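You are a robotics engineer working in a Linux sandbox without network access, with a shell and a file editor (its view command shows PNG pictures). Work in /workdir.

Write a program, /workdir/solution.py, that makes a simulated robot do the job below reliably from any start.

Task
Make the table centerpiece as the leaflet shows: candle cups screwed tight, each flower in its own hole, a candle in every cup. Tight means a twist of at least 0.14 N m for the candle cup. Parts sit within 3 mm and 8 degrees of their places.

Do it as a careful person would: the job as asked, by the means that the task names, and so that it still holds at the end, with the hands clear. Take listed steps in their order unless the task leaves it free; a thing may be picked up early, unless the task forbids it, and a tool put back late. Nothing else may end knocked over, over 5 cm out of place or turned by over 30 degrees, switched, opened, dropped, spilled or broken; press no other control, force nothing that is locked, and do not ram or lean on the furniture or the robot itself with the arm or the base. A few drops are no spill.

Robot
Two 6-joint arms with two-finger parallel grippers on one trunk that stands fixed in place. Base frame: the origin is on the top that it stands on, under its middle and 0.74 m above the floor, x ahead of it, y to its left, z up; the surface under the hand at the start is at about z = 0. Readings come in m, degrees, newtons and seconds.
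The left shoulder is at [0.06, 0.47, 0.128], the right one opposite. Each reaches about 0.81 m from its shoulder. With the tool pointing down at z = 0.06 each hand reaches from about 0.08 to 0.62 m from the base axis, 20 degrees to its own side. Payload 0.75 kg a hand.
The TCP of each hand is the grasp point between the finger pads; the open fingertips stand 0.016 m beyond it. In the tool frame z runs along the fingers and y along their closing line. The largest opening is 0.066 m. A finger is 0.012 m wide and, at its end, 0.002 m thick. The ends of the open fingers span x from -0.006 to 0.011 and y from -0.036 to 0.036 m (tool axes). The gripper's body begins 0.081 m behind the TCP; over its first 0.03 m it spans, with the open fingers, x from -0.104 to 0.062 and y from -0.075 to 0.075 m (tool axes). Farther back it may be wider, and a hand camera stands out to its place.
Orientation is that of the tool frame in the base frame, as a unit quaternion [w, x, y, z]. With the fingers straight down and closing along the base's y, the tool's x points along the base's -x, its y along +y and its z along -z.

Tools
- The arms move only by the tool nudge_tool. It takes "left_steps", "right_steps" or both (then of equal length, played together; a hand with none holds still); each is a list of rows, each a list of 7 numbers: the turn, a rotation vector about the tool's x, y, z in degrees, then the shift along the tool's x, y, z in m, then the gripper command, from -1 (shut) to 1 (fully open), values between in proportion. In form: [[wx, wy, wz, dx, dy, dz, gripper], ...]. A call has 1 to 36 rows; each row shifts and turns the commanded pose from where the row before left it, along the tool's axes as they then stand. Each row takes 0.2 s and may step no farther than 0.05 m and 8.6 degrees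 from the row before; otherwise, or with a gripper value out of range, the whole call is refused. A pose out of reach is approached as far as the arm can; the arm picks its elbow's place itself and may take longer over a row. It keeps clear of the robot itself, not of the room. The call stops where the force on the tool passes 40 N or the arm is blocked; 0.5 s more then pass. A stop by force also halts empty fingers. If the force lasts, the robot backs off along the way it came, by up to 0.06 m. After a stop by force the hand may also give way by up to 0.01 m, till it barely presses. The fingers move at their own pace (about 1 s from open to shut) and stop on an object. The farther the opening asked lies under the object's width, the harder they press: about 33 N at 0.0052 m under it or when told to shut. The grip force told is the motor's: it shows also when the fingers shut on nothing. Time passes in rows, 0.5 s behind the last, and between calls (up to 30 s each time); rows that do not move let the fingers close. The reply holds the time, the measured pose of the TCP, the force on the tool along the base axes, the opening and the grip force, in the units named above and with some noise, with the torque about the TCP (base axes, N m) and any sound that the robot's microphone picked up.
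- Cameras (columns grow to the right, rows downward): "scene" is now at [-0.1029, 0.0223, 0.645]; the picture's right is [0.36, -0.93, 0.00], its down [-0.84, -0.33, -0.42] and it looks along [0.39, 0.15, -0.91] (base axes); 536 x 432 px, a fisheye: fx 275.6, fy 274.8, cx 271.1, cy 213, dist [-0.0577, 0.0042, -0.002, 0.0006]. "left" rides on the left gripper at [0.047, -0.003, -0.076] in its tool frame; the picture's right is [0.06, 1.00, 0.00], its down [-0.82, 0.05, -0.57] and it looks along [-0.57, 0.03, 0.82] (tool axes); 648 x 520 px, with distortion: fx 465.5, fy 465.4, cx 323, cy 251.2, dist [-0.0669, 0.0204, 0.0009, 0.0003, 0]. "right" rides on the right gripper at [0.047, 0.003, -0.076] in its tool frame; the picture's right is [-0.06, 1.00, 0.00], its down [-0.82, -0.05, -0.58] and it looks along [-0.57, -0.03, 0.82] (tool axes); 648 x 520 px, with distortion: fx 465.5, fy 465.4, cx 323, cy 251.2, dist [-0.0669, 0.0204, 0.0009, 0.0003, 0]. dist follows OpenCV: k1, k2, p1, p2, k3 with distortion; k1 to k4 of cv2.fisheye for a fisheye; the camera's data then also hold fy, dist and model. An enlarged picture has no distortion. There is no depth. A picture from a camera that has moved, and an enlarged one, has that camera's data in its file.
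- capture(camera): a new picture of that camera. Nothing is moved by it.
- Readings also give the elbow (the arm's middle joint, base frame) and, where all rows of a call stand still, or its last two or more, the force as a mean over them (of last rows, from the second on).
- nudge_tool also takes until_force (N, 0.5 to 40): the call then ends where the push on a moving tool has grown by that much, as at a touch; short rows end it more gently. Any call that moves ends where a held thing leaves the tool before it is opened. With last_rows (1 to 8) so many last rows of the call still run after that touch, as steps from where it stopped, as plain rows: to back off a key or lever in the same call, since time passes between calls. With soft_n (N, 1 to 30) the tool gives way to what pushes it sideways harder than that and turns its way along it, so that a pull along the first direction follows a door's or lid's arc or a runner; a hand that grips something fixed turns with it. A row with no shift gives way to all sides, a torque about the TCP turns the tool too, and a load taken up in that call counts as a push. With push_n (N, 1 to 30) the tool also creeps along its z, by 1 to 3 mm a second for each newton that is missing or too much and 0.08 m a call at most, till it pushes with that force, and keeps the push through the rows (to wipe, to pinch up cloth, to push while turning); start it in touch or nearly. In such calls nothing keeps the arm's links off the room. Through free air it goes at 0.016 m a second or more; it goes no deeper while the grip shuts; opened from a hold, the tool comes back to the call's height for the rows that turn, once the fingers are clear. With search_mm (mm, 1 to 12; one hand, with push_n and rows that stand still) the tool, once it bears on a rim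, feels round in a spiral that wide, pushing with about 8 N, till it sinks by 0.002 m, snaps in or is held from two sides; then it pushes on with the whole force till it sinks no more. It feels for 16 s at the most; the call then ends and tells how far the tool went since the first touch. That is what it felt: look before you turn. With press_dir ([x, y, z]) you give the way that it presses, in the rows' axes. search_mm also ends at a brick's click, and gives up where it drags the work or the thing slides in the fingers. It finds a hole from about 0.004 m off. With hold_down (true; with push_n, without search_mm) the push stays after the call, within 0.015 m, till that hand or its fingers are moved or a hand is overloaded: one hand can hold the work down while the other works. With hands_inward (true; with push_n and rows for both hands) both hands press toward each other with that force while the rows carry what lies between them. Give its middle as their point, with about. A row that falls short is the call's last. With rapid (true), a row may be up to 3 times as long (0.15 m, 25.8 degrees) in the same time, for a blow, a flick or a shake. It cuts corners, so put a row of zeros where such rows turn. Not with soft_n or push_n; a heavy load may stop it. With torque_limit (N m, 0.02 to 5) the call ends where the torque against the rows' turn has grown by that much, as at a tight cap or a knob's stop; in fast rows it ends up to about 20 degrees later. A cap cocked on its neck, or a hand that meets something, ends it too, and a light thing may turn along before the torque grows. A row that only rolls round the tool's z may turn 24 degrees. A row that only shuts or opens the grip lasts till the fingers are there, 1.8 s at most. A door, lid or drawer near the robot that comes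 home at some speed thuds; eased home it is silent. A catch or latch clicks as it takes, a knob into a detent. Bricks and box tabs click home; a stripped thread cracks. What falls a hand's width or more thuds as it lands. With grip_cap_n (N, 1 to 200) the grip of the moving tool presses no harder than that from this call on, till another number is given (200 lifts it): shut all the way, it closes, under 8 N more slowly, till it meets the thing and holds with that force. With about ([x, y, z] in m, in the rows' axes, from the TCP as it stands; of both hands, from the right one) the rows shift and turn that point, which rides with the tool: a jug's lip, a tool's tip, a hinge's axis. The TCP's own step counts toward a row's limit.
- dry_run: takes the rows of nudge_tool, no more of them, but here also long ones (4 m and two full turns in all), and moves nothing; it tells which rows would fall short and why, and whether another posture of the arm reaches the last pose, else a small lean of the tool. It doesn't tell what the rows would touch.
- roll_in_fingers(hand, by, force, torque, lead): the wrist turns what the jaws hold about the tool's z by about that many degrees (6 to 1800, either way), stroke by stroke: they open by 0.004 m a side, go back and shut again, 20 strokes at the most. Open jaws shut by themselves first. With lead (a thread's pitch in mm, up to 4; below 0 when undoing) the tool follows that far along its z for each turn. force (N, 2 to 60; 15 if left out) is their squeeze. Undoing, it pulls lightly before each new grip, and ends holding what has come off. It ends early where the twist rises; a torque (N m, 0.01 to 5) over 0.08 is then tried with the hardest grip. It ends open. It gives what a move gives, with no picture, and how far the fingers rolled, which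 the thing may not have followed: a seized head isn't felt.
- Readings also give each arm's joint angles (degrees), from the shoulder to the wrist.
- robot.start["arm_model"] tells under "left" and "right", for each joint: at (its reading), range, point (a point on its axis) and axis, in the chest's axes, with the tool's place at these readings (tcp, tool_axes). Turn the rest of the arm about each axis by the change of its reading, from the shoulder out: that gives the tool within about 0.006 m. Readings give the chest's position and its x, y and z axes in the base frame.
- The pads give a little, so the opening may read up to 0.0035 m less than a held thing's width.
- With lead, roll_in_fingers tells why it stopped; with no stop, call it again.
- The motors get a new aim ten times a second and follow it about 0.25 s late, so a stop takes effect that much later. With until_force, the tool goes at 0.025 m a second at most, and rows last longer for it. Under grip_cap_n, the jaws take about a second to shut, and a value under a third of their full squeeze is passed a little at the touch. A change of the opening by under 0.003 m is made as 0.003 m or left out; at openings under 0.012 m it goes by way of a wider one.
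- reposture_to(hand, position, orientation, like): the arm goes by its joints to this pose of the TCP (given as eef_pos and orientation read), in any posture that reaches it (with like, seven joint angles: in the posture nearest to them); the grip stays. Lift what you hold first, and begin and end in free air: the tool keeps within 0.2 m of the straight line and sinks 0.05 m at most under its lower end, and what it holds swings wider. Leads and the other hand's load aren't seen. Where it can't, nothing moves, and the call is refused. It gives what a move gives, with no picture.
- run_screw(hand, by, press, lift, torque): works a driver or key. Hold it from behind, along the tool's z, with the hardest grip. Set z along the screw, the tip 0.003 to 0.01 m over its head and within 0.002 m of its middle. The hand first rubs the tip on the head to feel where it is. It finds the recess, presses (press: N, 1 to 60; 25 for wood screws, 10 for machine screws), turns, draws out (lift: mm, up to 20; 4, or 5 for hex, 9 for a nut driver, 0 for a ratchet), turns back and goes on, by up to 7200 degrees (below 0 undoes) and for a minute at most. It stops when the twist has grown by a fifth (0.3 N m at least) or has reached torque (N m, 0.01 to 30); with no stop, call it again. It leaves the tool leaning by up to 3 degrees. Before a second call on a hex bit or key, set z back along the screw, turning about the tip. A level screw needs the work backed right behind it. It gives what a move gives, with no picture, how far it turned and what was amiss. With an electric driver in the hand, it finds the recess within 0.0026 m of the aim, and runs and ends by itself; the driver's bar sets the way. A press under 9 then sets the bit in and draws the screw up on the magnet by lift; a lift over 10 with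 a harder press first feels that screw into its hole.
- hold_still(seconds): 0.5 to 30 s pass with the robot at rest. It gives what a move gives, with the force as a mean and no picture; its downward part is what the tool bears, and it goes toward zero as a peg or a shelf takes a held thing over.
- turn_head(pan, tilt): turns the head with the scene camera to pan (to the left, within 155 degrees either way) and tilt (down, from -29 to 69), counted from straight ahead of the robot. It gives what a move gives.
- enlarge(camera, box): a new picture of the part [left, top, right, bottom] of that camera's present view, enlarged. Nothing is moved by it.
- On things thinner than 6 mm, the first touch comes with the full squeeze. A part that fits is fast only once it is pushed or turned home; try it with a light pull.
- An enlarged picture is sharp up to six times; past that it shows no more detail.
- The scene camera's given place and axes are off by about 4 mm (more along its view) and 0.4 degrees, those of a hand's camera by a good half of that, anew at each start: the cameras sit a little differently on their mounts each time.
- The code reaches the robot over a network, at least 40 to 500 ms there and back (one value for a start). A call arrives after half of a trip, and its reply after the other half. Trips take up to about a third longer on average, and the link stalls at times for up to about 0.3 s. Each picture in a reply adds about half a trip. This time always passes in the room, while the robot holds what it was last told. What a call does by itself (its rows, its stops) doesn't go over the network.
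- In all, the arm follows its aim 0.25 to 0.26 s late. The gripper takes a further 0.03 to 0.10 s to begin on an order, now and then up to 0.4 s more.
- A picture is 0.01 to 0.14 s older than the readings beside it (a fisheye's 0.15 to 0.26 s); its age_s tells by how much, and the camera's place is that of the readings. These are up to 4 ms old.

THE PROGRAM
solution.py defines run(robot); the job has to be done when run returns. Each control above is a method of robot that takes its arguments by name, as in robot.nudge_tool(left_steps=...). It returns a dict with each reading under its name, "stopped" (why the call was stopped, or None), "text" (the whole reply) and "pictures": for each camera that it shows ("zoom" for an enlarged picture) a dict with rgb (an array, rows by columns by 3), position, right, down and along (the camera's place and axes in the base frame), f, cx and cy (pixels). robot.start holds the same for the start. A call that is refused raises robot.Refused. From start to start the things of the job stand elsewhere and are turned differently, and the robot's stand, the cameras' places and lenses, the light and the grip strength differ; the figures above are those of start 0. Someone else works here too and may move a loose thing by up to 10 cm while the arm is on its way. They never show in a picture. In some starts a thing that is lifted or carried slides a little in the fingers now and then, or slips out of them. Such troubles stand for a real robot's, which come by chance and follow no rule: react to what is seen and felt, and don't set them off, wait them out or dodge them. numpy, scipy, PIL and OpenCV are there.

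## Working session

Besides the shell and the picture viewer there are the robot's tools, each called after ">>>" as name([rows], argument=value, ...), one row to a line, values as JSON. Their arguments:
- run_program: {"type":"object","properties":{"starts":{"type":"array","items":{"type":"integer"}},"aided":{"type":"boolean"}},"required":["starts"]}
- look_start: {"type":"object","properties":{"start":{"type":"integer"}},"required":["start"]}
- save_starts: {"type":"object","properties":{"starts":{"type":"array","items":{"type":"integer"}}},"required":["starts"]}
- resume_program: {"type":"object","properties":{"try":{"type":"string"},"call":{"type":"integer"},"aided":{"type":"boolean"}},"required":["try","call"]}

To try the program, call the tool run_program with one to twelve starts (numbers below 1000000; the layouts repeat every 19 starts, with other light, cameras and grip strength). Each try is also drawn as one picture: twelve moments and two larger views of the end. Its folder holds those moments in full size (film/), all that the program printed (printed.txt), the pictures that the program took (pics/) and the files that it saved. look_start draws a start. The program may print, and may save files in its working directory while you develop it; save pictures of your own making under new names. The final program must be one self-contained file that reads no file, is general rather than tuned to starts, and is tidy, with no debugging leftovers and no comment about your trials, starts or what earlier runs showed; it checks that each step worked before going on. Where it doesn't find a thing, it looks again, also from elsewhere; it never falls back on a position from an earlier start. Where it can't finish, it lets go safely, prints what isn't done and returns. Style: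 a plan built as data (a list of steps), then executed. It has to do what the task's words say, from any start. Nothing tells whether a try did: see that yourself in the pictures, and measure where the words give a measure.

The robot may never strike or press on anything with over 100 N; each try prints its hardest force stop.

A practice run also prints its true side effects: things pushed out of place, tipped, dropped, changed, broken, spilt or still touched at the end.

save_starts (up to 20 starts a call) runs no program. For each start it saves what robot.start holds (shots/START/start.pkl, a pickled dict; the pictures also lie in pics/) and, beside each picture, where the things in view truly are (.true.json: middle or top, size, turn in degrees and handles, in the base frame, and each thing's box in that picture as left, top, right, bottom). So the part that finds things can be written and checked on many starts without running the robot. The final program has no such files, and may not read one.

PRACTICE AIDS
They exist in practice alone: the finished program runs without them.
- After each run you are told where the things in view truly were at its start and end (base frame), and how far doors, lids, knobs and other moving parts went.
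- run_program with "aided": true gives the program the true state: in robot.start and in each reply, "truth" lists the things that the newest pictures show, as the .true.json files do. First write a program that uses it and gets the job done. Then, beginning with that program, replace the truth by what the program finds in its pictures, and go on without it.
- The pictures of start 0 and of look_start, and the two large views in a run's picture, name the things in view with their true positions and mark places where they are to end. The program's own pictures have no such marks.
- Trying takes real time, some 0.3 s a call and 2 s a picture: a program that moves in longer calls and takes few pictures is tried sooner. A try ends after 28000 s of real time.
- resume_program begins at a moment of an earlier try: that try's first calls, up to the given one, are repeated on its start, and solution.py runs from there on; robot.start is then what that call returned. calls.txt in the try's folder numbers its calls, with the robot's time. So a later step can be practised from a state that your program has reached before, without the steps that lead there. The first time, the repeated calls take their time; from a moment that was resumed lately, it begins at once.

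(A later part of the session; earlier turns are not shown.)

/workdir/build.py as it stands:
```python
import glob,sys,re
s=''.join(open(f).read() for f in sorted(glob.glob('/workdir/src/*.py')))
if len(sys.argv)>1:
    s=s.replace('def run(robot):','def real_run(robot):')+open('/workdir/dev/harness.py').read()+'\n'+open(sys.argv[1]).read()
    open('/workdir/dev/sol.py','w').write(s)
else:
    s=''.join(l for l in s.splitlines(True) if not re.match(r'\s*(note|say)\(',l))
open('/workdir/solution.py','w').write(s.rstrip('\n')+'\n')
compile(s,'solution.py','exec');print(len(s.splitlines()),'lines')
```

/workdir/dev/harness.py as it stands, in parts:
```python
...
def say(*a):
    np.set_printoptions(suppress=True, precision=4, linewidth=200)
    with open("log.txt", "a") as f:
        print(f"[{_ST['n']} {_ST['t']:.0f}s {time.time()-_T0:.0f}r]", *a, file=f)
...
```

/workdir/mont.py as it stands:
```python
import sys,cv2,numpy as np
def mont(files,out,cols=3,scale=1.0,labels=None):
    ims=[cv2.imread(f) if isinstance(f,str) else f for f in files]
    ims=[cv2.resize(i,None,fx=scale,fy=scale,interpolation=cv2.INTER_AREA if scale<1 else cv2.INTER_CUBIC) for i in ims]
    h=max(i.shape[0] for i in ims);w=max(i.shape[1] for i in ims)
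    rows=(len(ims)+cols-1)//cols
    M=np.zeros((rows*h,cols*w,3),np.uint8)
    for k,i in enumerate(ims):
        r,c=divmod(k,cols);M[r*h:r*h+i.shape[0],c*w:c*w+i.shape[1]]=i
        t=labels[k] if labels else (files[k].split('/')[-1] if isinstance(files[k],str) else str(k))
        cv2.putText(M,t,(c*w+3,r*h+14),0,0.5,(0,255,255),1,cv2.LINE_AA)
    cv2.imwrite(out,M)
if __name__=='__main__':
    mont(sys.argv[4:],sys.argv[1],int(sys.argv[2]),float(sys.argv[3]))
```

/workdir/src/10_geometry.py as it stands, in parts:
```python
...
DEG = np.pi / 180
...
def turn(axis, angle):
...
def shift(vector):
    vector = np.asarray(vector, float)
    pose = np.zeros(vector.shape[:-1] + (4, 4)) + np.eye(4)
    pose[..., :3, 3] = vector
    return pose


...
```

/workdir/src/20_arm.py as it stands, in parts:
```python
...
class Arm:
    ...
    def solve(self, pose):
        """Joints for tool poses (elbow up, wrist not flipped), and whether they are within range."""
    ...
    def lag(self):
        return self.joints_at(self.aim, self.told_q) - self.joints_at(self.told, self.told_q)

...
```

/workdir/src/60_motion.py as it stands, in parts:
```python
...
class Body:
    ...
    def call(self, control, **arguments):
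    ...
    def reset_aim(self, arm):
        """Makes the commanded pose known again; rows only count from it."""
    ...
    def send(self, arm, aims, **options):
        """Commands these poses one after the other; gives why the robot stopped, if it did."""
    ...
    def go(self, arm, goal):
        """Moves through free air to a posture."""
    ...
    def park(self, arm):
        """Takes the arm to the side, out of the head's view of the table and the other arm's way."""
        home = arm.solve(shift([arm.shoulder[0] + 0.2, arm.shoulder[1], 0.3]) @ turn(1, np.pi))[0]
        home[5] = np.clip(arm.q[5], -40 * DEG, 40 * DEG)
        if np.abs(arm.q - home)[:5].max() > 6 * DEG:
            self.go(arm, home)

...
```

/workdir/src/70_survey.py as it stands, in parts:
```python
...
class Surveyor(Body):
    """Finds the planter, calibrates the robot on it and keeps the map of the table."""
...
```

View /workdir/runs/011_start2/film.png

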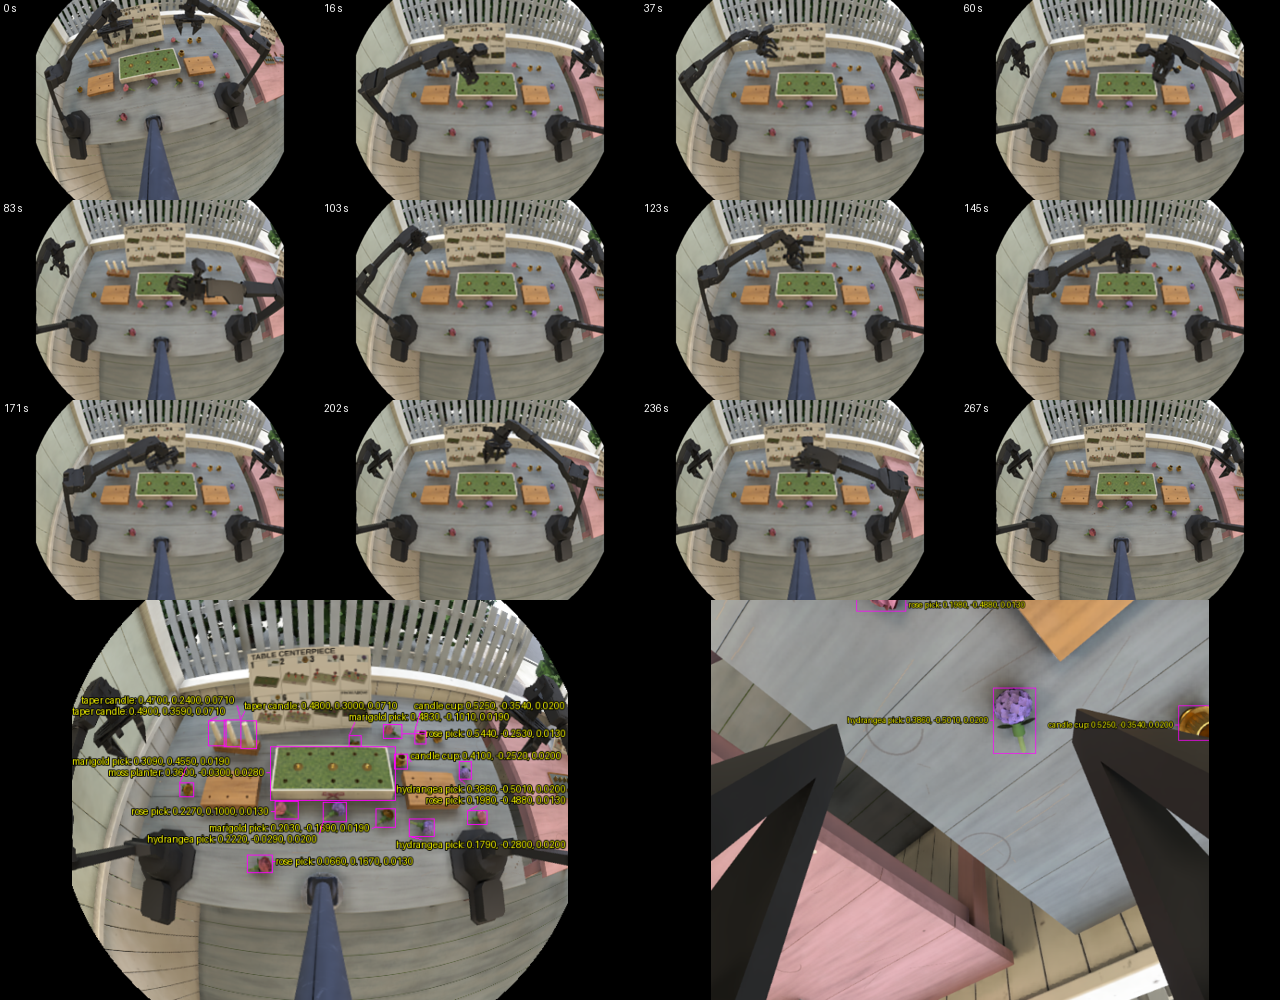

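```bash
cd /workdir && cat > dev/t7.py <<'E'
import pickle,sys,numpy as np
np.set_printoptions(suppress=True,precision=2,linewidth=220)
L=pickle.load(open(sys.argv[1]+'/log.pkl','rb'))
D=np.pi/180
F=[e for e in L if e['tag']=='follow']
prev={}
for e in F:
    if e['local'] and int(sys.argv[2])<=e['n']<=int(sys.argv[3]):
        p=prev[e['side']]
        dc=(e['q']+e['lag']-p['q']-p['lag'])/D
        print(e['n'],e['side'][0],'want',(e['goal']-e['q0'])[:5]/D,'dcmd',dc[:5],'got',(e['q']-e['q0'])[:5]/D,'lag',e['lag'][:5]/D)
    prev[e['side']]=e
E
python3 dev/t7.py runs/011_start2 60 105; python3 dev/t7.py runs/011_start2 168 192
```

```text
65 l want [-0.18 -1.28  7.76  0.1  -6.63] dcmd [-0.49 -3.19  8.56  0.86 -6.8 ] got [-0.28 -0.98  7.72  0.8  -6.55] lag [-0.14 -2.87  0.59  0.08 -0.74]
66 l want [ 0.04 -0.29 -0.   -0.53 -0.05] dcmd [ 0.35 -0.28 -0.   -1.3  -0.05] got [ 0.05 -0.6   0.62 -0.93 -0.69] lag [ 0.16 -2.55 -0.03 -0.3  -0.11]
67 l want [ 0.06  0.   -0.    0.14  0.06] dcmd [ 0.06  0.01 -0.    0.91  0.24] got [ 0.04 -0.03  0.06  0.58  0.03] lag [ 0.19 -2.51 -0.09  0.03  0.1 ]
68 l want [-0.01 -0.   -0.   -0.34 -0.04] dcmd [-0.01  0.   -0.   -1.1  -0.22] got [ 0.14 -0.15  0.24 -1.11 -0.03] lag [ 0.03 -2.36 -0.33  0.04 -0.09]
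69 l want [-0.04  0.    0.08  0.45 -0.28] dcmd [-0.35 -0.    0.08  1.22 -0.28] got [-0.25  0.03 -0.05  1.24 -0.16] lag [-0.07 -2.39 -0.21  0.02 -0.21]
70 l want [ 0.07  0.01 -0.   -0.41 -0.05] dcmd [ 0.38  0.01 -0.   -1.18 -0.04] got [ 0.17 -0.02 -0.06 -0.92  0.11] lag [ 0.14 -2.37 -0.16 -0.25 -0.36]
71 l want [-0.04  0.    0.13  0.35 -0.21] dcmd [-0.35  0.    0.13  1.11 -0.2 ] got [-0.05 -0.06  0.08  0.49 -0.35] lag [-0.16 -2.31 -0.11  0.38 -0.21]
72 l want [-0.01  0.    0.15 -0.11  0.05] dcmd [-0.01  0.    0.15 -0.87  0.23] got [-0.04 -0.06  0.07 -0.2   0.38] lag [-0.13 -2.25 -0.03 -0.3  -0.37]
73 l want [ 0.05  0.53  1.09 -0.08 -1.22] dcmd [ 0.37  2.44  1.09 -0.09 -1.39] got [ 0.12  0.43  0.83 -0.37 -1.37] lag [ 0.12 -0.24  0.23 -0.02 -0.4 ]
74 l want [-0.04  0.    0.47  0.19 -0.04] dcmd [-0.35 -0.    0.47  0.96 -0.04] got [ 0.02  0.31  0.42  0.61 -0.19] lag [-0.25 -0.55  0.27  0.33 -0.25]
75 l want [-0.07 -0.   -0.54 -0.33  0.72] dcmd [-0.07  0.   -1.35 -1.09  0.89] got [-0.14 -0.03 -0.21 -0.57  0.57] lag [-0.18 -0.52 -0.87 -0.19  0.08]
76 l want [ 0.09 -0.   -0.27  0.2   0.09] dcmd [ 0.4   0.   -0.27  0.96  0.09] got [ 0.11  0.06 -0.47  0.61  0.38] lag [ 0.11 -0.58 -0.67  0.16 -0.22]
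77 l want [-0.08  0.03  0.   -0.24 -0.11] dcmd [-0.39  0.03 -0.   -1.01 -0.28] got [-0.04  0.1  -0.19 -0.81 -0.1 ] lag [-0.24 -0.64 -0.48 -0.04 -0.4 ]
78 l want [0.03 0.05 0.   0.41 0.2 ] dcmd [ 0.34  0.05 -0.    1.17  0.37] got [-0.05 -0.09  0.12  1.21 -0.08] lag [ 0.16 -0.5  -0.6  -0.08  0.06]
79 l want [-0.04  0.05  0.   -0.5   0.12] dcmd [-0.35  0.05 -0.   -1.26  0.12] got [-0.2   0.05 -0.04 -0.76 -0.03] lag [-0.   -0.5  -0.56 -0.59  0.21]
80 l want [0.21 0.03 0.   0.13 0.21] dcmd [ 0.52  0.03 -0.    0.89  0.21] got [ 0.33  0.    0.06 -0.02  0.08] lag [ 0.19 -0.47 -0.63  0.32  0.35]
81 l want [-0.09 -0.3   1.53 -0.11 -1.38] dcmd [-0.4  -2.21  2.33 -0.87 -1.55] got [-0.18 -0.02  1.52 -0.11 -0.92] lag [-0.02 -2.66  0.19 -0.44 -0.28]
82 l want [ 0.09 -0.28 -0.    0.01 -0.45] dcmd [ 0.4  -0.27 -0.    0.02 -0.45] got [ 0.17 -0.56  0.41 -0.22 -0.61] lag [ 0.21 -2.37 -0.23 -0.2  -0.13]
83 l want [-0.06  0.    0.14  0.12 -0.38] dcmd [-0.38 -0.    0.14  0.89 -0.38] got [-0.1  -0.01  0.07  0.58 -0.33] lag [-0.07 -2.36 -0.16  0.11 -0.17]
84 l want [-0.05  0.    0.06 -0.25 -0.07] dcmd [-0.05  0.    0.06 -1.01 -0.07] got [-0.11 -0.03  0.07 -0.64  0.06] lag [-0.01 -2.33 -0.17 -0.27 -0.31]
85 l want [ 0.13  0.    0.08  0.2  -0.19] dcmd [ 0.45 -0.    0.08  0.96 -0.19] got [ 0.18 -0.03 -0.01  0.38 -0.21] lag [ 0.26 -2.3  -0.08  0.31 -0.29]
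86 l want [-0.07  0.    0.13 -0.16 -0.03] dcmd [-0.38  0.    0.13 -0.92 -0.03] got [-0.13 -0.02  0.15 -0.2  -0.28] lag [ 0.01 -2.28 -0.1  -0.41 -0.04]
87 l want [ 0.06  0.01 -0.    0.08  0.22] dcmd [ 0.37  0.01 -0.    0.84  0.4 ] got [0.04 0.02 0.33 0.2  0.02] lag [ 0.34 -2.29 -0.43  0.23  0.33]
88 l want [ 0.03 -0.17 -0.   -0.21 -0.12] dcmd [ 0.03 -0.17 -0.   -0.97 -0.29] got [ 0.12 -0.12  0.18 -0.45 -0.02] lag [ 0.25 -2.34 -0.6  -0.29  0.06]
90 l want [ 0.26 -2.77 10.56 -0.1  -7.5 ] dcmd [ 0.49 -4.83 11.46 -0.83 -7.68] got [ 0.29 -1.98  9.29 -0.65 -6.39] lag [ 0.27 -2.84  0.56  0.17 -0.75]
91 l want [ 0.03 -0.23  0.2   0.39 -0.25] dcmd [ 0.03 -0.22  0.2   1.13 -0.25] got [ 0.08 -0.44  0.81  1.02 -0.91] lag [ 0.22 -2.62 -0.05  0.28 -0.09]
92 l want [-0.15 -0.16  0.14 -0.4   0.08] dcmd [-0.38 -0.16  0.14 -1.13  0.27] got [-0.2  -0.23  0.35 -0.75  0.17] lag [ 0.04 -2.56 -0.26 -0.11  0.01]
93 l want [ 0.11 -0.06 -0.    0.23 -0.28] dcmd [ 0.35 -0.06  0.    0.97 -0.47] got [ 0.17 -0.18  0.02  0.52 -0.55] lag [ 0.22 -2.44 -0.28  0.34  0.08]
94 l want [-0.09  0.    0.21 -0.22  0.09] dcmd [-0.33 -0.    0.22 -0.95  0.28] got [-0.09 -0.19  0.43 -0.47 -0.14] lag [-0.02 -2.25 -0.49 -0.14  0.5 ]
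95 l want [ 0.04  0.    0.11  0.17 -0.05] dcmd [ 0.28 -0.    0.11  0.91 -0.24] got [ 0.12  0.05  0.05  0.2  -0.04] lag [ 0.13 -2.3  -0.44  0.56  0.3 ]
96 l want [-0.11  0.   -0.01  0.01  0.05] dcmd [-0.35  0.   -0.02  0.01  0.25] got [-0.11  0.09  0.04  0.17  0.31] lag [-0.1  -2.39 -0.49  0.41  0.24]
97 l want [-0.03 -0.11 -0.   -0.07 -0.3 ] dcmd [-0.03 -0.11 -0.   -0.8  -0.49] got [-0.01 -0.11  0.16 -0.53 -0.49] lag [-0.12 -2.38 -0.65  0.14  0.24]
98 l want [ 0.01 -0.31  2.27  0.45 -1.72] dcmd [ 0.01 -0.31  2.27  1.18 -1.71] got [-0.06 -0.11  1.6   0.89 -1.28] lag [-0.06 -2.58  0.01  0.43 -0.19]
99 l want [ 0.03  0.    0.32 -0.37 -0.13] dcmd [ 0.27 -0.    0.32 -1.1  -0.13] got [-0.   -0.01  0.53 -0.6  -0.31] lag [ 0.21 -2.57 -0.2  -0.07 -0.02]
100 l want [ 0.07 -0.12  0.02  0.16 -0.03] dcmd [ 0.07 -0.12  0.02  0.9  -0.03] got [ 0.08 -0.31  0.56  0.45 -0.25] lag [ 0.19 -2.37 -0.75  0.38  0.2 ]
101 l want [-0.06 -0.09 -0.   -0.19 -0.23] dcmd [-0.3  -0.09  0.   -0.92 -0.23] got [-0.03 -0.12  0.09 -0.53 -0.05] lag [-0.07 -2.34 -0.83 -0.01  0.02]
102 l want [-0.05 -0.   -0.    0.39 -0.24] dcmd [-0.05  0.   -0.    1.12 -0.24] got [-0.    0.04 -0.27  0.33 -0.24] lag [-0.12 -2.39 -0.56  0.78  0.03]
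103 l want [ 0.01  0.    0.14 -0.06  0.1 ] dcmd [ 0.01  0.    0.13 -0.8   0.3 ] got [-0.05  0.   -0.    0.01  0.01] lag [-0.07 -2.39 -0.43 -0.03  0.31]
104 l want [ 0.05  0.    0.14 -0.07  0.09] dcmd [ 0.29 -0.    0.14 -0.06  0.09] got [-0.03 -0.14  0.35  0.02  0.16] lag [ 0.26 -2.25 -0.64 -0.11  0.24]
105 l want [ 0.08  0.    0.05 -0.07 -0.29] dcmd [ 0.08  0.    0.04 -0.08 -0.48] got [ 0.1  -0.07  0.06 -0.46 -0.13] lag [ 0.24 -2.18 -0.65  0.27 -0.11]
169 r want [ 0.11 -1.    7.7  -0.98 -6.16] dcmd [ 0.11 -2.84  8.63 -0.98 -6.59] got [ 0.26 -0.84  8.07 -1.27 -6.45] lag [ 0.18 -2.57  0.53 -0.66 -0.45]
170 r want [-0.1  -0.35 -0.    0.14 -0.02] dcmd [-0.56 -0.35  0.    1.01 -0.03] got [-0.18 -0.1   0.13  0.51 -0.05] lag [-0.2  -2.82  0.41 -0.16 -0.43]
171 r want [ 0.01 -0.35 -0.   -0.24 -0.12] dcmd [ 0.01 -0.35  0.   -1.11 -0.13] got [-0.08 -0.44 -0.01 -0.69 -0.05] lag [-0.1  -2.73  0.41 -0.58 -0.5 ]
172 r want [ 0.12  0.    0.17  0.4  -0.22] dcmd [ 0.57  0.    0.17  1.26 -0.22] got [ 0.34 -0.15  0.12  0.85 -0.1 ] lag [ 0.13 -2.57  0.46 -0.17 -0.61]
173 r want [-0.27  0.    0.28 -0.36 -0.35] dcmd [-0.73  0.    0.28 -1.22 -0.35] got [-0.38  0.02 -0.07 -0.73 -0.11] lag [-0.21 -2.6   0.81 -0.66 -0.85]
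174 r want [ 0.13  0.    0.32  0.34 -0.21] dcmd [ 0.58 -0.    0.32  1.2  -0.22] got [ 0.34 -0.03  0.59  0.51 -0.59] lag [ 0.03 -2.57  0.54  0.04 -0.49]
175 r want [-0.16 -0.1  -0.   -0.3   0.15] dcmd [-0.62 -0.1   0.   -1.16  0.57] got [-0.37 -0.31  0.56 -0.63 -0.01] lag [-0.22 -2.36 -0.02 -0.49  0.09]
176 r want [ 0.24 -0.1  -0.    0.2  -0.37] dcmd [ 0.7  -0.1   0.    1.06 -0.8 ] got [ 0.29  0.12 -0.36  0.87  0.39] lag [ 0.18 -2.58  0.35 -0.3  -1.1 ]
177 r want [-0.12  0.71  0.61 -0.55 -0.9 ] dcmd [-0.57  2.54  0.61 -1.41 -0.9 ] got [-0.29  0.63  0.19 -1.05 -1.18] lag [-0.1  -0.66  0.77 -0.66 -0.82]
178 r want [0.2  0.1  0.42 0.43 0.3 ] dcmd [0.66 0.09 0.42 1.29 0.72] got [0.27 0.14 0.33 0.89 0.16] lag [ 0.28 -0.71  0.86 -0.25 -0.25]
179 r want [-0.1  -0.   -0.   -0.38  0.21] dcmd [-0.55 -0.    0.   -1.24  0.2 ] got [-0.24  0.07  0.06 -0.73  0.11] lag [-0.02 -0.78  0.8  -0.76 -0.15]
180 r want [ 0.36 -0.   -0.   -0.13  0.15] dcmd [ 0.82 -0.    0.   -0.13  0.14] got [ 0.57 -0.01  0.19 -0.2   0.29] lag [ 0.23 -0.77  0.62 -0.69 -0.31]
181 r want [ 0.01 -0.   -0.   -0.42 -0.21] dcmd [ 0.    0.   -0.   -0.41 -0.65] got [-0.01 -0.07  0.12 -0.35 -0.06] lag [ 0.24 -0.7   0.5  -0.75 -0.89]
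182 r want [ 0.01 -0.   -0.   -0.08 -0.26] dcmd [ 0.01 -0.    0.   -0.08 -0.26] got [ 0.05  0.13 -0.11 -0.41 -0.31] lag [ 0.2  -0.83  0.61 -0.43 -0.84]
183 r want [ 0.11 -0.   -0.   -0.01  0.23] dcmd [ 0.11 -0.01  0.01 -0.    0.65] got [ 0.19  0.02  0.14 -0.22 -0.34] lag [ 0.12 -0.86  0.47 -0.21  0.15]
184 r want [-0.41 -0.   -0.49  1.    0.72] dcmd [-0.86 -0.   -1.41  1.87  0.72] got [-0.55 -0.03 -0.34  1.7   0.68] lag [-0.19 -0.83 -0.6  -0.04  0.18]
185 r want [-0.1  -0.15  0.96 -0.25 -1.1 ] dcmd [-0.1  -1.99  1.89 -1.11 -1.54] got [-0.1  -0.    0.53 -0.69 -0.77] lag [-0.19 -2.82  0.75 -0.47 -0.59]
186 r want [ 0.05 -0.02  0.25  0.32 -0.13] dcmd [ 0.51 -0.02  0.26  1.19 -0.14] got [ 0.2  -0.27  0.59  0.67 -0.44] lag [ 0.11 -2.57  0.42  0.06 -0.3 ]
187 r want [-0.22  0.    0.05 -0.21 -0.11] dcmd [-0.68 -0.    0.05 -1.07 -0.11] got [-0.46  0.    0.07 -0.47 -0.21] lag [-0.1  -2.57  0.4  -0.54 -0.19]
188 r want [ 0.24 -0.01 -0.    0.26  0.08] dcmd [ 0.69 -0.01  0.    1.13  0.51] got [ 0.39  0.01 -0.05  0.8   0.66] lag [ 0.2  -2.6   0.45 -0.22 -0.35]
189 r want [-0.16 -0.   -0.   -0.51 -0.53] dcmd [-0.61 -0.    0.   -1.37 -0.97] got [-0.36 -0.06  0.09 -1.01 -0.44] lag [-0.05 -2.54  0.37 -0.59 -0.88]
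190 r want [ 0.25  0.    0.04  0.37 -0.19] dcmd [ 0.7  -0.    0.04  1.24 -0.19] got [ 0.35  0.03 -0.12  0.76 -0.54] lag [ 0.3  -2.57  0.53 -0.11 -0.53]
191 r want [-0.14  0.    0.08 -0.29  0.4 ] dcmd [-0.59 -0.    0.09 -1.16  0.83] got [-0.31 -0.08  0.14 -0.51  0.23] lag [ 0.02 -2.49  0.48 -0.75  0.06]
192 r want [0.17 0.   0.09 0.2  0.03] dcmd [0.62 0.   0.09 1.07 0.03] got [ 0.39 -0.01  0.14  0.4   0.18] lag [ 0.24 -2.48  0.43 -0.08 -0.1 ]
```

```bash
cd /workdir && cat > dev/exp5.py <<'E'
LIMIT=500
def main(robot):
    b=Surveyor(robot)
    for a in b.arms:b.reset_aim(a)
    b.park(b.arms[0]);a=b.arms[1]
    G=shift([.36,-.08,.2])@turn(1,np.pi);b.go(a,a.solve(G)[0])
    def rec(tag):say(tag,'lag',np.round(a.lag()/DEG,2),'miss',np.round((a.told[:3,3]-a.aim[:3,3])*1e3,1),'F',a.force)
    rec('go')
    for i in range(8):b.call('hold_still',seconds=.5);rec('hold')
    for i in range(10):b.send(a,[a.aim]);rec('zero')
    for i in range(12):b.send(a,[shift([0,0,(-1)**i*2e-5])@a.aim]);rec('tiny')
    for i in range(12):b.send(a,[shift([0,0,(-1)**i*3e-4])@a.aim]);rec('alt.3')
    for i in range(25):b.send(a,[shift([0,0,-5e-4])@a.aim]);rec('down.5')
    for i in range(25):b.send(a,[shift([0,0,5e-4])@a.aim]);rec('up.5')
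    for i in range(10):b.send(a,[shift([0,0,-2e-4*k])@a.aim for k in range(1,11)]);rec('down10x.2')
    for i in range(10):b.send(a,[shift([0,0,2e-3])@a.aim]);rec('up2')
    for i in range(10):b.send(a,[shift([0,0,-2e-3])@a.aim]);rec('down2')
    for i in range(4):b.call('hold_still',seconds=4);rec('hold4')
E
python3 build.py dev/exp5.py
```

```text
863 lines
```

>>> run_program(starts=[2], aided=true)

```text
start 2: the program ran to its end; ended at 144 s after 130 calls; force stops 0; side effects: none; picture: runs/012_start2/film.png
truly, at the start (base frame, m): moss planter middle [0.36, -0.03, 0.028], turned -90.0 degrees; rose pick middle [0.227, 0.1, 0.013], turned 157.0 degrees; marigold pick middle [0.203, -0.169, 0.019], turned 41.0 degrees; hydrangea pick middle [0.222, -0.029, 0.02], turned 38.0 degrees; marigold pick middle [0.483, -0.101, 0.019], turned -73.0 degrees; rose pick middle [0.544, -0.253, 0.013], turned 158.0 degrees; rose pick middle [0.066, 0.167, 0.013], turned 16.0 degrees; hydrangea pick middle [0.386, -0.501, 0.02], turned -116.0 degrees; marigold pick middle [0.309, 0.455, 0.019], turned -30.0 degrees; hydrangea pick middle [0.179, -0.28, 0.02], turned -21.0 degrees; rose pick middle [0.198, -0.488, 0.013], turned 10.0 degrees; taper candle middle [0.49, 0.359, 0.071], turned -100.0 degrees; taper candle middle [0.48, 0.3, 0.071], turned -100.0 degrees; taper candle middle [0.47, 0.24, 0.071], turned -100.0 degrees; candle cup middle [0.41, -0.252, 0.02], turned -90.0 degrees; candle cup middle [0.525, -0.354, 0.02], turned 30.0 degrees
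truly, at the end (base frame, m): moss planter middle [0.36, -0.03, 0.028], turned -90.0 degrees; rose pick middle [0.227, 0.1, 0.013], turned 157.0 degrees; marigold pick middle [0.203, -0.169, 0.019], turned 41.0 degrees; hydrangea pick middle [0.222, -0.029, 0.02], turned 38.0 degrees; marigold pick middle [0.483, -0.101, 0.019], turned -73.0 degrees; rose pick middle [0.544, -0.253, 0.013], turned 158.0 degrees; rose pick middle [0.066, 0.167, 0.013], turned 16.0 degrees; hydrangea pick middle [0.386, -0.501, 0.02], turned -116.0 degrees; marigold pick middle [0.309, 0.455, 0.019], turned -30.0 degrees; hydrangea pick middle [0.179, -0.28, 0.02], turned -21.0 degrees; rose pick middle [0.198, -0.488, 0.013], turned 10.0 degrees; taper candle middle [0.49, 0.359, 0.071], turned -100.0 degrees; taper candle middle [0.48, 0.3, 0.071], turned -100.0 degrees; taper candle middle [0.47, 0.24, 0.071], turned -100.0 degrees; candle cup middle [0.41, -0.252, 0.02], turned -90.0 degrees; candle cup middle [0.525, -0.354, 0.02], turned 30.0 degrees
```

```bash
cd /workdir && cut -d']' -f2- runs/012_start2/log.txt | sed 's/  */ /g'
```

```text
 go lag [ 0.22 -0.08 -1.6 -0.06 0.55 0.33] miss [-0.2 -3. -9. ] F [-5.9 -7.4 -4.9]
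 hold lag [ 0.13 -0.34 -1.16 -0.06 0.37 0.24] miss [-0.2 -1.8 -8.9] F [-5.4 -7.42 -3.83]
 hold lag [ 0.16 -0.3 -1.19 -0.13 0.45 0.26] miss [-0.1 -1.7 -8.7] F [-5.08 -6.97 -3.63]
 hold lag [ 0.15 -0.34 -1.1 -0.13 0.4 0.25] miss [-0.1 -1.5 -8.6] F [-4.59 -6.15 -3.04]
 hold lag [ 0.14 -0.37 -1.04 -0.13 0.36 0.24] miss [-0.1 -1.4 -8.5] F [-3.94 -5.27 -2.71]
 hold lag [ 0.13 -0.39 -0.98 -0.13 0.33 0.23] miss [-0.1 -1.3 -8.4] F [-3.89 -5.28 -2.69]
 hold lag [ 0.11 -0.38 -1.02 -0.13 0.36 0.21] miss [-0.3 -1.2 -8.5] F [-3.22 -4.84 -1.98]
 hold lag [ 0.1 -0.4 -0.98 -0.13 0.34 0.2 ] miss [-0.3 -1.1 -8.5] F [-3.22 -4.89 -2.14]
 hold lag [ 0.1 -0.42 -0.92 -0.13 0.31 0.19] miss [-0.3 -1. -8.4] F [-3.09 -3.98 -1.56]
 zero lag [ 0.09 -0.44 -0.91 -0.13 0.31 0.19] miss [-0.3 -0.9 -8.5] F [-2.7 -3.95 -1.37]
 zero lag [ 0.09 -0.44 -0.91 -0.13 0.31 0.19] miss [-0.3 -0.9 -8.5] F [-2.42 -3.5 -1.54]
 zero lag [ 0.08 -0.46 -0.88 -0.13 0.3 0.18] miss [-0.3 -0.8 -8.5] F [-2.65 -3.7 -1.25]
 zero lag [ 0.08 -0.46 -0.88 -0.13 0.3 0.18] miss [-0.3 -0.8 -8.5] F [-2.45 -3.28 -1.47]
 zero lag [ 0.07 -0.48 -0.84 -0.13 0.28 0.17] miss [-0.3 -0.7 -8.5] F [-2.64 -3.41 -0.73]
 zero lag [ 0.07 -0.48 -0.87 -0.13 0.31 0.17] miss [-0.3 -0.7 -8.6] F [-1.81 -3.19 -0.89]
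 zero lag [ 0.07 -0.48 -0.87 -0.13 0.31 0.17] miss [-0.3 -0.7 -8.6] F [-1.95 -3.12 -0.82]
 zero lag [ 0.08 -0.52 -0.8 -0.13 0.28 0.18] miss [-0.2 -0.6 -8.6] F [-2.24 -2.92 -0.79]
 zero lag [ 0.08 -0.52 -0.83 -0.13 0.3 0.18] miss [-0.2 -0.6 -8.7] F [-1.97 -2.63 -1.17]
 zero lag [ 0.08 -0.52 -0.83 -0.13 0.3 0.18] miss [-0.2 -0.6 -8.7] F [-1.95 -2.48 -0.58]
 tiny lag [ 0.07 -0.53 -0.82 -0.13 0.31 0.17] miss [-0.2 -0.5 -8.9] F [-1.67 -2.27 -1.04]
 tiny lag [ 0.07 -0.53 -0.82 -0.13 0.31 0.28] miss [-0.2 -0.5 -8.8] F [-1.97 -2.37 -0.45]
 tiny lag [ 0.07 -0.53 -0.85 -0.13 0.33 0.28] miss [-0.2 -0.5 -9. ] F [-1.63 -2.29 -0.85]
 tiny lag [ 0.07 -0.53 -0.84 -0.13 0.33 0.28] miss [-0.2 -0.5 -8.9] F [-1.58 -2.13 -0.62]
 tiny lag [ 0.04 -0.61 -0.73 -0.06 0.21 0.26] miss [-0.2 -0.5 -9.1] F [-1.74 -2.29 -0.55]
 tiny lag [ 0.03 -0.63 -0.69 -0.06 0.19 0.26] miss [-0.2 -0.4 -9. ] F [-1.49 -2.05 -0.02]
 tiny lag [ 0.03 -0.63 -0.72 -0.06 0.22 0.26] miss [-0.2 -0.4 -9.2] F [-1.35 -2.09 -0.38]
 tiny lag [ 0.03 -0.63 -0.74 -0.06 0.23 0.26] miss [-0.2 -0.4 -9.2] F [-1.51 -1.86 -0.37]
 tiny lag [ 0.03 -0.63 -0.74 -0.06 0.24 0.26] miss [-0.2 -0.4 -9.3] F [-1.18 -1.74 -0.54]
 tiny lag [ 0.03 -0.63 -0.76 -0.06 0.25 0.26] miss [-0.2 -0.4 -9.3] F [-1.32 -1.89 -0.23]
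 tiny lag [ 0.03 -0.62 -0.77 -0.06 0.26 0.26] miss [-0.2 -0.4 -9.4] F [-0.98 -1.8 -0.38]
 tiny lag [ 0.03 -0.64 -0.75 -0.06 0.26 0.25] miss [-0.2 -0.3 -9.4] F [-1.44 -1.47 -0.4 ]
 alt.3 lag [ 0.03 -0.63 -0.83 -0.06 0.33 0.25] miss [-0.2 -0.3 -9.7] F [-4.6 -5.1 -2.4]
 alt.3 lag [ 0.03 -0.65 -0.73 -0.06 0.24 0.25] miss [-0.2 -0.3 -9.3] F [-4. -4.3 -3. ]
 alt.3 lag [ 0.02 -0.6 -0.86 -0.06 0.33 0.25] miss [-0.3 -0.4 -9.6] F [-2.9 -4.1 -1.6]
 alt.3 lag [ 0.02 -0.63 -0.73 -0.06 0.23 0.24] miss [-0.3 -0.3 -9.2] F [-2.1 -3.5 -2.1]
 alt.3 lag [ 0.03 -0.64 -0.78 -0.06 0.28 0.25] miss [-0.2 -0.3 -9.5] F [-2.9 -4.2 -1.4]
 alt.3 lag [ 0.03 -0.65 -0.7 -0.06 0.22 0.25] miss [-0.2 -0.3 -9.2] F [-3.1 -3.3 -1.8]
 alt.3 lag [ 0.03 -0.64 -0.75 -0.06 0.26 0.25] miss [-0.2 -0.3 -9.4] F [-2.8 -2.2 -1.5]
 alt.3 lag [ 0.03 -0.65 -0.68 -0.06 0.2 0.13] miss [-0.2 -0.3 -9.1] F [-1.7 -3.4 -1. ]
 alt.3 lag [ 0.03 -0.68 -0.69 -0.09 0.08 0.13] miss [-0.5 -0.6 -9.4] F [-3.5 -4.7 -1.9]
 alt.3 lag [ 0.04 -0.67 -0.6 -0.09 -0.01 0.14] miss [-0.5 -0.7 -8.9] F [-4.9 -4.9 -3.7]
 alt.3 lag [ 0.04 -0.7 -0.59 -0.09 0. 0.14] miss [-0.4 -0.6 -9.1] F [-4.9 -5.9 -3.2]
 alt.3 lag [ 0.01 -0.67 -0.57 0.01 0.02 0.13] miss [-0.3 -0.6 -8.7] F [-4.9 -5.7 -3.7]
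 down.5 lag [ 0. -0.72 -0.34 0.01 -0.17 0.12] miss [-0.3 -0.5 -7.9] F [-5.3 -6.9 -3.1]
 down.5 lag [ 0.01 -0.78 -0.12 0.01 -0.32 0.12] miss [-0.2 -0.4 -7.3] F [-4.6 -5. -2.9]
 down.5 lag [ 0.02 -0.81 0.03 0.01 -0.44 0.13] miss [-0.1 -0.4 -6.8] F [-2.7 -3.6 -0.7]
 down.5 lag [ 0.02 -0.86 0.19 0.01 -0.55 0.13] miss [-0. -0.3 -6.4] F [-0.5 -1.2 0.6]
 down.5 lag [ 0.03 -0.89 0.32 0.01 -0.65 0.14] miss [ 0.1 -0.3 -6. ] F [-0.2 -1.5 0.8]
 down.5 lag [ 0.08 -0.91 0.42 -0.13 -0.55 0.18] miss [ 0.5 0.2 -5.6] F [-0.1 1.9 2.5]
 down.5 lag [ 0.1 -0.98 0.52 -0.13 -0.58 0.2 ] miss [ 0.8 0.3 -5.7] F [2.2 2.7 3. ]
 down.5 lag [ 0.1 -0.99 0.57 -0.13 -0.62 0.2 ] miss [ 0.8 0.3 -5.5] F [2.1 3. 3.4]
 down.5 lag [ 0.04 -1.02 0.34 -0.06 -0.45 0.14] miss [ 0.5 0.5 -7. ] F [2.4 2.8 3.4]
 down.5 lag [ 0.06 -1.08 0.5 -0.16 -0.62 0.16] miss [ 0.4 0.5 -6.7] F [0.3 1.2 2.5]
 down.5 lag [ 0.06 -1.09 0.57 -0.15 -0.68 0.16] miss [ 0.4 0.5 -6.4] F [0.4 1.9 2.9]
 down.5 lag [ 0.04 -1.11 0.52 -0.06 -0.54 0.15] miss [ 0.7 0.7 -6.8] F [2. 3.5 4. ]
 down.5 lag [ 0.08 -1.16 0.64 -0.15 -0.69 0.18] miss [ 0.7 0.6 -6.6] F [2.6 3.4 2.7]
 down.5 lag [ 0.07 -0.95 -0.14 -0.08 -0.2 0.18] miss [ 0.3 -0.2 -8.9] F [4.1 4.3 2.7]
 down.5 lag [ 0.07 -0.95 -0.1 -0.08 -0.25 0.17] miss [ 0.2 -0.2 -8.6] F [2.4 3.2 1.8]
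 down.5 lag [ 0.06 -0.99 -0.18 -0.08 -0.13 0.17] miss [ 0.3 -0. -9.4] F [2.7 4.6 3.5]
 down.5 lag [ 0.06 -1. -0.11 -0.08 -0.19 0.17] miss [ 0.3 -0. -9.1] F [2.3 4.4 2.1]
 down.5 lag [ 0.06 -1.01 -0.01 -0.08 -0.27 0.17] miss [ 0.3 -0. -8.7] F [2.1 2.5 2.3]
 down.5 lag [ 0.06 -1.02 0.06 -0.08 -0.34 0.17] miss [ 0.3 -0. -8.4] F [3. 2.4 1.9]
 down.5 lag [ 0.07 -1.16 0.22 -0.08 -0.35 0.18] miss [ 0.7 0.4 -8.8] F [3.6 4.6 3.1]
 down.5 lag [ 0.08 -1.15 0.26 -0.08 -0.4 0.18] miss [ 0.7 0.3 -8.5] F [2.8 4.4 2.3]
 down.5 lag [ 0.05 -1.18 0.32 -0.08 -0.44 0.16] miss [ 0.6 0.5 -8.4] F [3.2 4. 3.3]
 down.5 lag [ 0.06 -1.16 0.36 -0.08 -0.49 0.17] miss [ 0.6 0.4 -8.1] F [3.7 3. 2.2]
 down.5 lag [ 0.02 -1.16 0.42 0.01 -0.48 0.13] miss [ 0.7 0.6 -7.8] F [3. 3.9 3.1]
 down.5 lag [ 0.03 -1.25 0.46 0.01 -0.44 0.15] miss [ 1. 0.8 -8.3] F [2.8 3.7 3.2]
 up.5 lag [ 0.03 -1.19 0.22 0.01 -0.25 0.14] miss [ 0.9 0.7 -9.1] F [2.1 4.6 2. ]
 up.5 lag [ 0.07 -1.2 -0.14 -0.11 -0.12 0.18] miss [ 0.5 0.2 -11. ] F [3.2 3. 3.1]
 up.5 lag [ 0.06 -1.17 -0.28 -0.11 -0. 0.17] miss [ 0.4 0.2 -11.5] F [0.7 0.2 1.2]
 up.5 lag [ 0.06 -1.15 -0.42 -0.11 0.12 0.17] miss [ 0.4 0.2 -12.1] F [0.8 0.9 0.3]
 up.5 lag [ 0.03 -1.19 -0.44 -0.04 0.08 0.15] miss [ 0.3 0.1 -12.5] F [-2.7 -4.8 -3.9]
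 up.5 lag [ 0.07 -1.11 -0.64 -0.11 0.3 0.18] miss [ 0.4 0.1 -12.9] F [ 0.2 -0.9 -0.4]
 up.5 lag [ 0.07 -1.14 -0.68 -0.13 0.2 0.18] miss [ 0.1 -0.2 -13.3] F [-1.9 -4. -2.8]
 up.5 lag [ 0.04 -1.17 -0.66 -0.06 0.13 0.15] miss [ -0. -0.3 -13.5] F [-2.7 -4.5 -2.2]
 up.5 lag [ 0.08 -1.06 -0.86 -0.15 0.15 0.18] miss [ -0.4 -0.8 -13.6] F [-2.4 -5.3 -2.8]
 up.5 lag [ 0.04 -1.08 -0.89 -0.08 0.1 0.15] miss [ -0.6 -0.9 -13.9] F [-3.9 -5. -3.6]
 up.5 lag [ 0.04 -1.11 -0.9 -0.08 0.14 0.15] miss [ -0.5 -0.8 -14.2] F [-3.9 -4.7 -2.7]
 up.5 lag [ 0.05 -1.04 -0.92 -0.15 0.19 0.15] miss [ -0.6 -0.7 -13.7] F [-4.6 -6. -4.2]
 up.5 lag [ 0.07 -1.07 -0.81 -0.15 0.11 0.17] miss [ -0.4 -0.7 -13.4] F [-4.3 -5.5 -2.9]
 up.5 lag [ 0.03 -1.02 -0.96 -0.06 0.27 0.14] miss [ -0.4 -0.6 -13.7] F [-4.4 -5.1 -3.9]
 up.5 lag [ 0.05 -1.02 -0.66 -0.13 0.07 0.15] miss [ -0.3 -0.4 -12.2] F [-5. -5.8 -4.2]
 up.5 lag [ 0.06 -0.96 -0.55 -0.11 0.06 0.17] miss [ -0. -0.3 -11.1] F [-5.4 -5.8 -4.7]
 up.5 lag [ 0.06 -0.99 -0.56 -0.11 0.1 0.17] miss [ 0.1 -0.2 -11.4] F [-2.3 -1.8 -1.2]
 up.5 lag [ 0.06 -0.98 -0.66 -0.11 0.18 0.17] miss [ 0.1 -0.2 -11.8] F [-1.4 -2.2 -1.3]
 up.5 lag [ 0.06 -0.96 -0.76 -0.11 0.27 0.17] miss [ 0.1 -0.2 -12.2] F [-2. -1.6 -1. ]
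 up.5 lag [ 0.03 -0.87 -0.96 -0.11 0.37 0.14] miss [ -0.3 -0.3 -12.4] F [-4.8 -4.5 -4. ]
 up.5 lag [ 0.03 -0.86 -1.01 -0.11 0.42 0.14] miss [ -0.3 -0.3 -12.6] F [-4.5 -5.7 -4. ]
 up.5 lag [ 0.07 -0.97 -0.71 -0.13 0.07 0.17] miss [ -0.2 -0.6 -12. ] F [-4.3 -6.6 -4.2]
 up.5 lag [ 0.03 -0.91 -0.86 -0.04 0.23 0.14] miss [ -0.2 -0.5 -12.3] F [-4.7 -5.6 -3.1]
 up.5 lag [ 0.03 -0.9 -0.94 -0.04 0.3 0.14] miss [ -0.2 -0.5 -12.6] F [-3.6 -5.1 -4. ]
 up.5 lag [ 0.04 -0.87 -0.9 -0.13 0.15 0.14] miss [ -0.6 -0.7 -12.1] F [-4.7 -6.1 -3.8]
 down10x.2 lag [ 0.01 -0.96 -0.29 -0.04 -0.3 0.12] miss [-0.4 -0.5 -9.7] F [-0.5 -0.6 -0.1]
 down10x.2 lag [ 0.06 -1.07 0.17 -0.08 -0.39 0.17] miss [ 0.5 0.2 -8.3] F [1.9 2.2 2.1]
 down10x.2 lag [ 0.08 -1.12 0.33 -0.15 -0.41 0.18] miss [ 0.7 0.6 -7.9] F [3.1 4.1 3.5]
 down10x.2 lag [ 0.04 -1.15 0.11 -0.08 -0.25 0.14] miss [ 0.5 0.6 -9.3] F [3.4 4.4 3.5]
 down10x.2 lag [ 0.06 -1.29 0.29 -0.11 -0.45 0.17] miss [ 0.6 0.5 -9.6] F [3.5 5.1 3.2]
 down10x.2 lag [ 0.06 -1.28 0.36 -0.08 -0.37 0.17] miss [ 0.9 0.8 -9.1] F [3. 3. 2.6]
 down10x.2 lag [ 0.04 -1.24 0.14 -0.08 -0.2 0.15] miss [ 0.7 0.8 -9.9] F [3.8 4.6 3. ]
 down10x.2 lag [ 0.07 -1.31 0.43 -0.08 -0.41 0.18] miss [ 1. 0.8 -9. ] F [2.9 4.5 2.7]
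 down10x.2 lag [ 0.08 -1.46 0.64 -0.11 -0.63 0.18] miss [ 1. 0.8 -9.2] F [3.7 4.6 3. ]
 down10x.2 lag [ 0.02 -1.48 0.43 -0.04 -0.49 0.13] miss [ 0.7 0.8 -10.5] F [3. 3.4 2.1]
 up2 lag [ 0.05 -1.5 0.05 -0.13 -0.17 0.16] miss [ 0.6 0.8 -12.6] F [2.3 3.4 1.1]
 up2 lag [ 0.06 -1.31 -0.64 -0.08 0.09 0.17] miss [ -0.1 -0.5 -14.6] F [-3.1 -4.6 -3.2]
 up2 lag [ 0.03 -1.37 -0.62 -0.1 -0.03 0.14] miss [ -0.5 -0.5 -15. ] F [-4. -5.2 -3.1]
 up2 lag [ 0.01 -1.35 -0.73 -0.1 0.06 0.12] miss [ -0.6 -0.4 -15.4] F [-3.5 -4.3 -3.6]
 up2 lag [-0.01 -1.21 -0.52 -0.06 0.03 0.1 ] miss [ -0.3 -0. -13.1] F [-4.7 -5.8 -3.6]
 up2 lag [ 0. -1.17 -0.65 -0.06 0.11 0.11] miss [ -0.3 -0.1 -13.4] F [-4.1 -5.7 -3.8]
 up2 lag [ 0.02 -1.12 -0.57 -0.13 0.08 0.12] miss [ -0.3 0.1 -12.6] F [-4.6 -5.8 -4.1]
 up2 lag [ 0.02 -0.97 -0.73 -0.11 0.25 0.13] miss [ -0.2 -0. -12.1] F [-4.7 -6.6 -3.8]
 up2 lag [ 0.04 -0.95 -1.01 -0.13 0.35 0.14] miss [ -0.4 -0.4 -13.4] F [-4.1 -5.4 -4.2]
 up2 lag [-0. -0.84 -0.58 -0.02 0.04 0.11] miss [ -0.3 -0.3 -10.2] F [-5.6 -6.2 -4.3]
 down2 lag [ 0.03 -0.87 -0.11 -0.09 -0.32 0.13] miss [-0.2 -0.2 -8. ] F [-3.7 -3.7 -2.5]
 down2 lag [ 0.04 -1.09 0.64 -0.09 -0.85 0.14] miss [ 0.2 0.2 -6. ] F [0.1 1.1 1.5]
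 down2 lag [ 0.01 -1.24 0.8 -0.06 -0.69 0.12] miss [ 0.8 1.2 -6.5] F [1.7 3. 3.2]
 down2 lag [ 0.06 -1.22 0.42 -0.08 -0.49 0.17] miss [ 0.8 0.6 -8.3] F [3.1 3.3 2.3]
 down2 lag [ 0.02 -1.24 0.58 0.01 -0.57 0.14] miss [ 0.9 0.8 -7.6] F [3.3 4.2 2.9]
 down2 lag [ 0.01 -1.31 0.65 0.01 -0.56 0.13] miss [ 1. 1.1 -7.9] F [3.3 3.7 3.2]
 down2 lag [ 0.06 -1.37 0.37 -0.11 -0.46 0.16] miss [ 0.7 0.7 -9.8] F [3. 4.1 3.3]
 down2 lag [ 0.06 -1.36 0.44 -0.08 -0.37 0.17] miss [ 1.1 1. -9.4] F [2.6 4.4 3. ]
 down2 lag [ 0.07 -1.42 0.81 -0.08 -0.68 0.17] miss [ 1.2 1.1 -8. ] F [2.8 4. 2.3]
 down2 lag [ 0.05 -1.37 0.57 -0.08 -0.49 0.16] miss [ 1. 1. -8.8] F [3.2 4.9 2.7]
 hold4 lag [ 0.05 -1.37 0.3 -0.11 -0.39 0.16] miss [ 0.6 0.7 -10.2] F [2.84 3.34 2.4 ]
 hold4 lag [ 0. -1.42 0.28 -0.04 -0.41 0.11] miss [ 0.4 0.7 -10.7] F [1.78 2.05 1.44]
 hold4 lag [ 0. -1.45 0.32 -0.13 -0.48 0.11] miss [ 0.1 0.8 -10.8] F [1.06 1.31 0.96]
 hold4 lag [-0.01 -1.43 0.25 -0.13 -0.43 0.1 ] miss [ -0. 0.8 -11. ] F [0.7 0.67 0.65]
 end
```

```bash
cd /workdir
python3 - <<'E'
import pickle,numpy as np,sys
sys.path.insert(0,'.')
from mont import mont
L=pickle.load(open('runs/011_start2/log.pkl','rb'))
T=[e for e in L if e['tag']=='truth'][0]['things']
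seen=set()
for t in T:
    if t['name'] not in seen: seen.add(t['name']);print(t)
import glob
n=[e['n'] for e in L if e['tag']=='look']
print(n, sorted(glob.glob('runs/011_start2/pics/05*')))
mont([glob.glob(f'runs/011_start2/pics/{k:03d}_*.png')[0] for k in n],'v/a.png',4,0.55)
E
```

```text
{'name': 'moss planter', 'centre': [0.36, -0.03, 0.028], 'size': [0.352, 0.168, 0.056], 'yaw': -90.0, 'tilt': 0, 'foot_top_z': [0.0, 0.056]}
{'name': 'rose pick', 'centre': [0.227, 0.1, 0.013], 'size': [0.04, 0.04, 0.068], 'yaw': 157.0, 'tilt': 71, 'foot_top_z': [-0.017, 0.042]}
{'name': 'marigold pick', 'centre': [0.203, -0.169, 0.019], 'size': [0.037, 0.037, 0.066], 'yaw': 41.0, 'tilt': 90, 'foot_top_z': [0.0, 0.037]}
{'name': 'hydrangea pick', 'centre': [0.222, -0.029, 0.02], 'size': [0.04, 0.04, 0.074], 'yaw': 38.0, 'tilt': 90, 'foot_top_z': [0.0, 0.04]}
{'name': 'taper candle', 'centre': [0.49, 0.359, 0.071], 'size': [0.022, 0.022, 0.125], 'yaw': -100.0, 'tilt': 0, 'foot_top_z': [0.008, 0.133]}
{'name': 'candle cup', 'centre': [0.41, -0.252, 0.02], 'size': [0.042, 0.042, 0.04], 'yaw': -90.0, 'tilt': 0, 'foot_top_z': [0.0, 0.04]}
[57, 59, 61, 63, 128, 130, 132, 134, 136, 138, 140, 142] ['runs/011_start2/pics/050_zoom.json', 'runs/011_start2/pics/050_zoom.png', 'runs/011_start2/pics/054_zoom.json', 'runs/011_start2/pics/054_zoom.png', 'runs/011_start2/pics/056_zoom.json', 'runs/011_start2/pics/056_zoom.png', 'runs/011_start2/pics/059_zoom.json', 'runs/011_start2/pics/059_zoom.png']Traceback (most recent call last):
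  File "<stdin>", line 12, in <module>
IndexError: list index out of range
```

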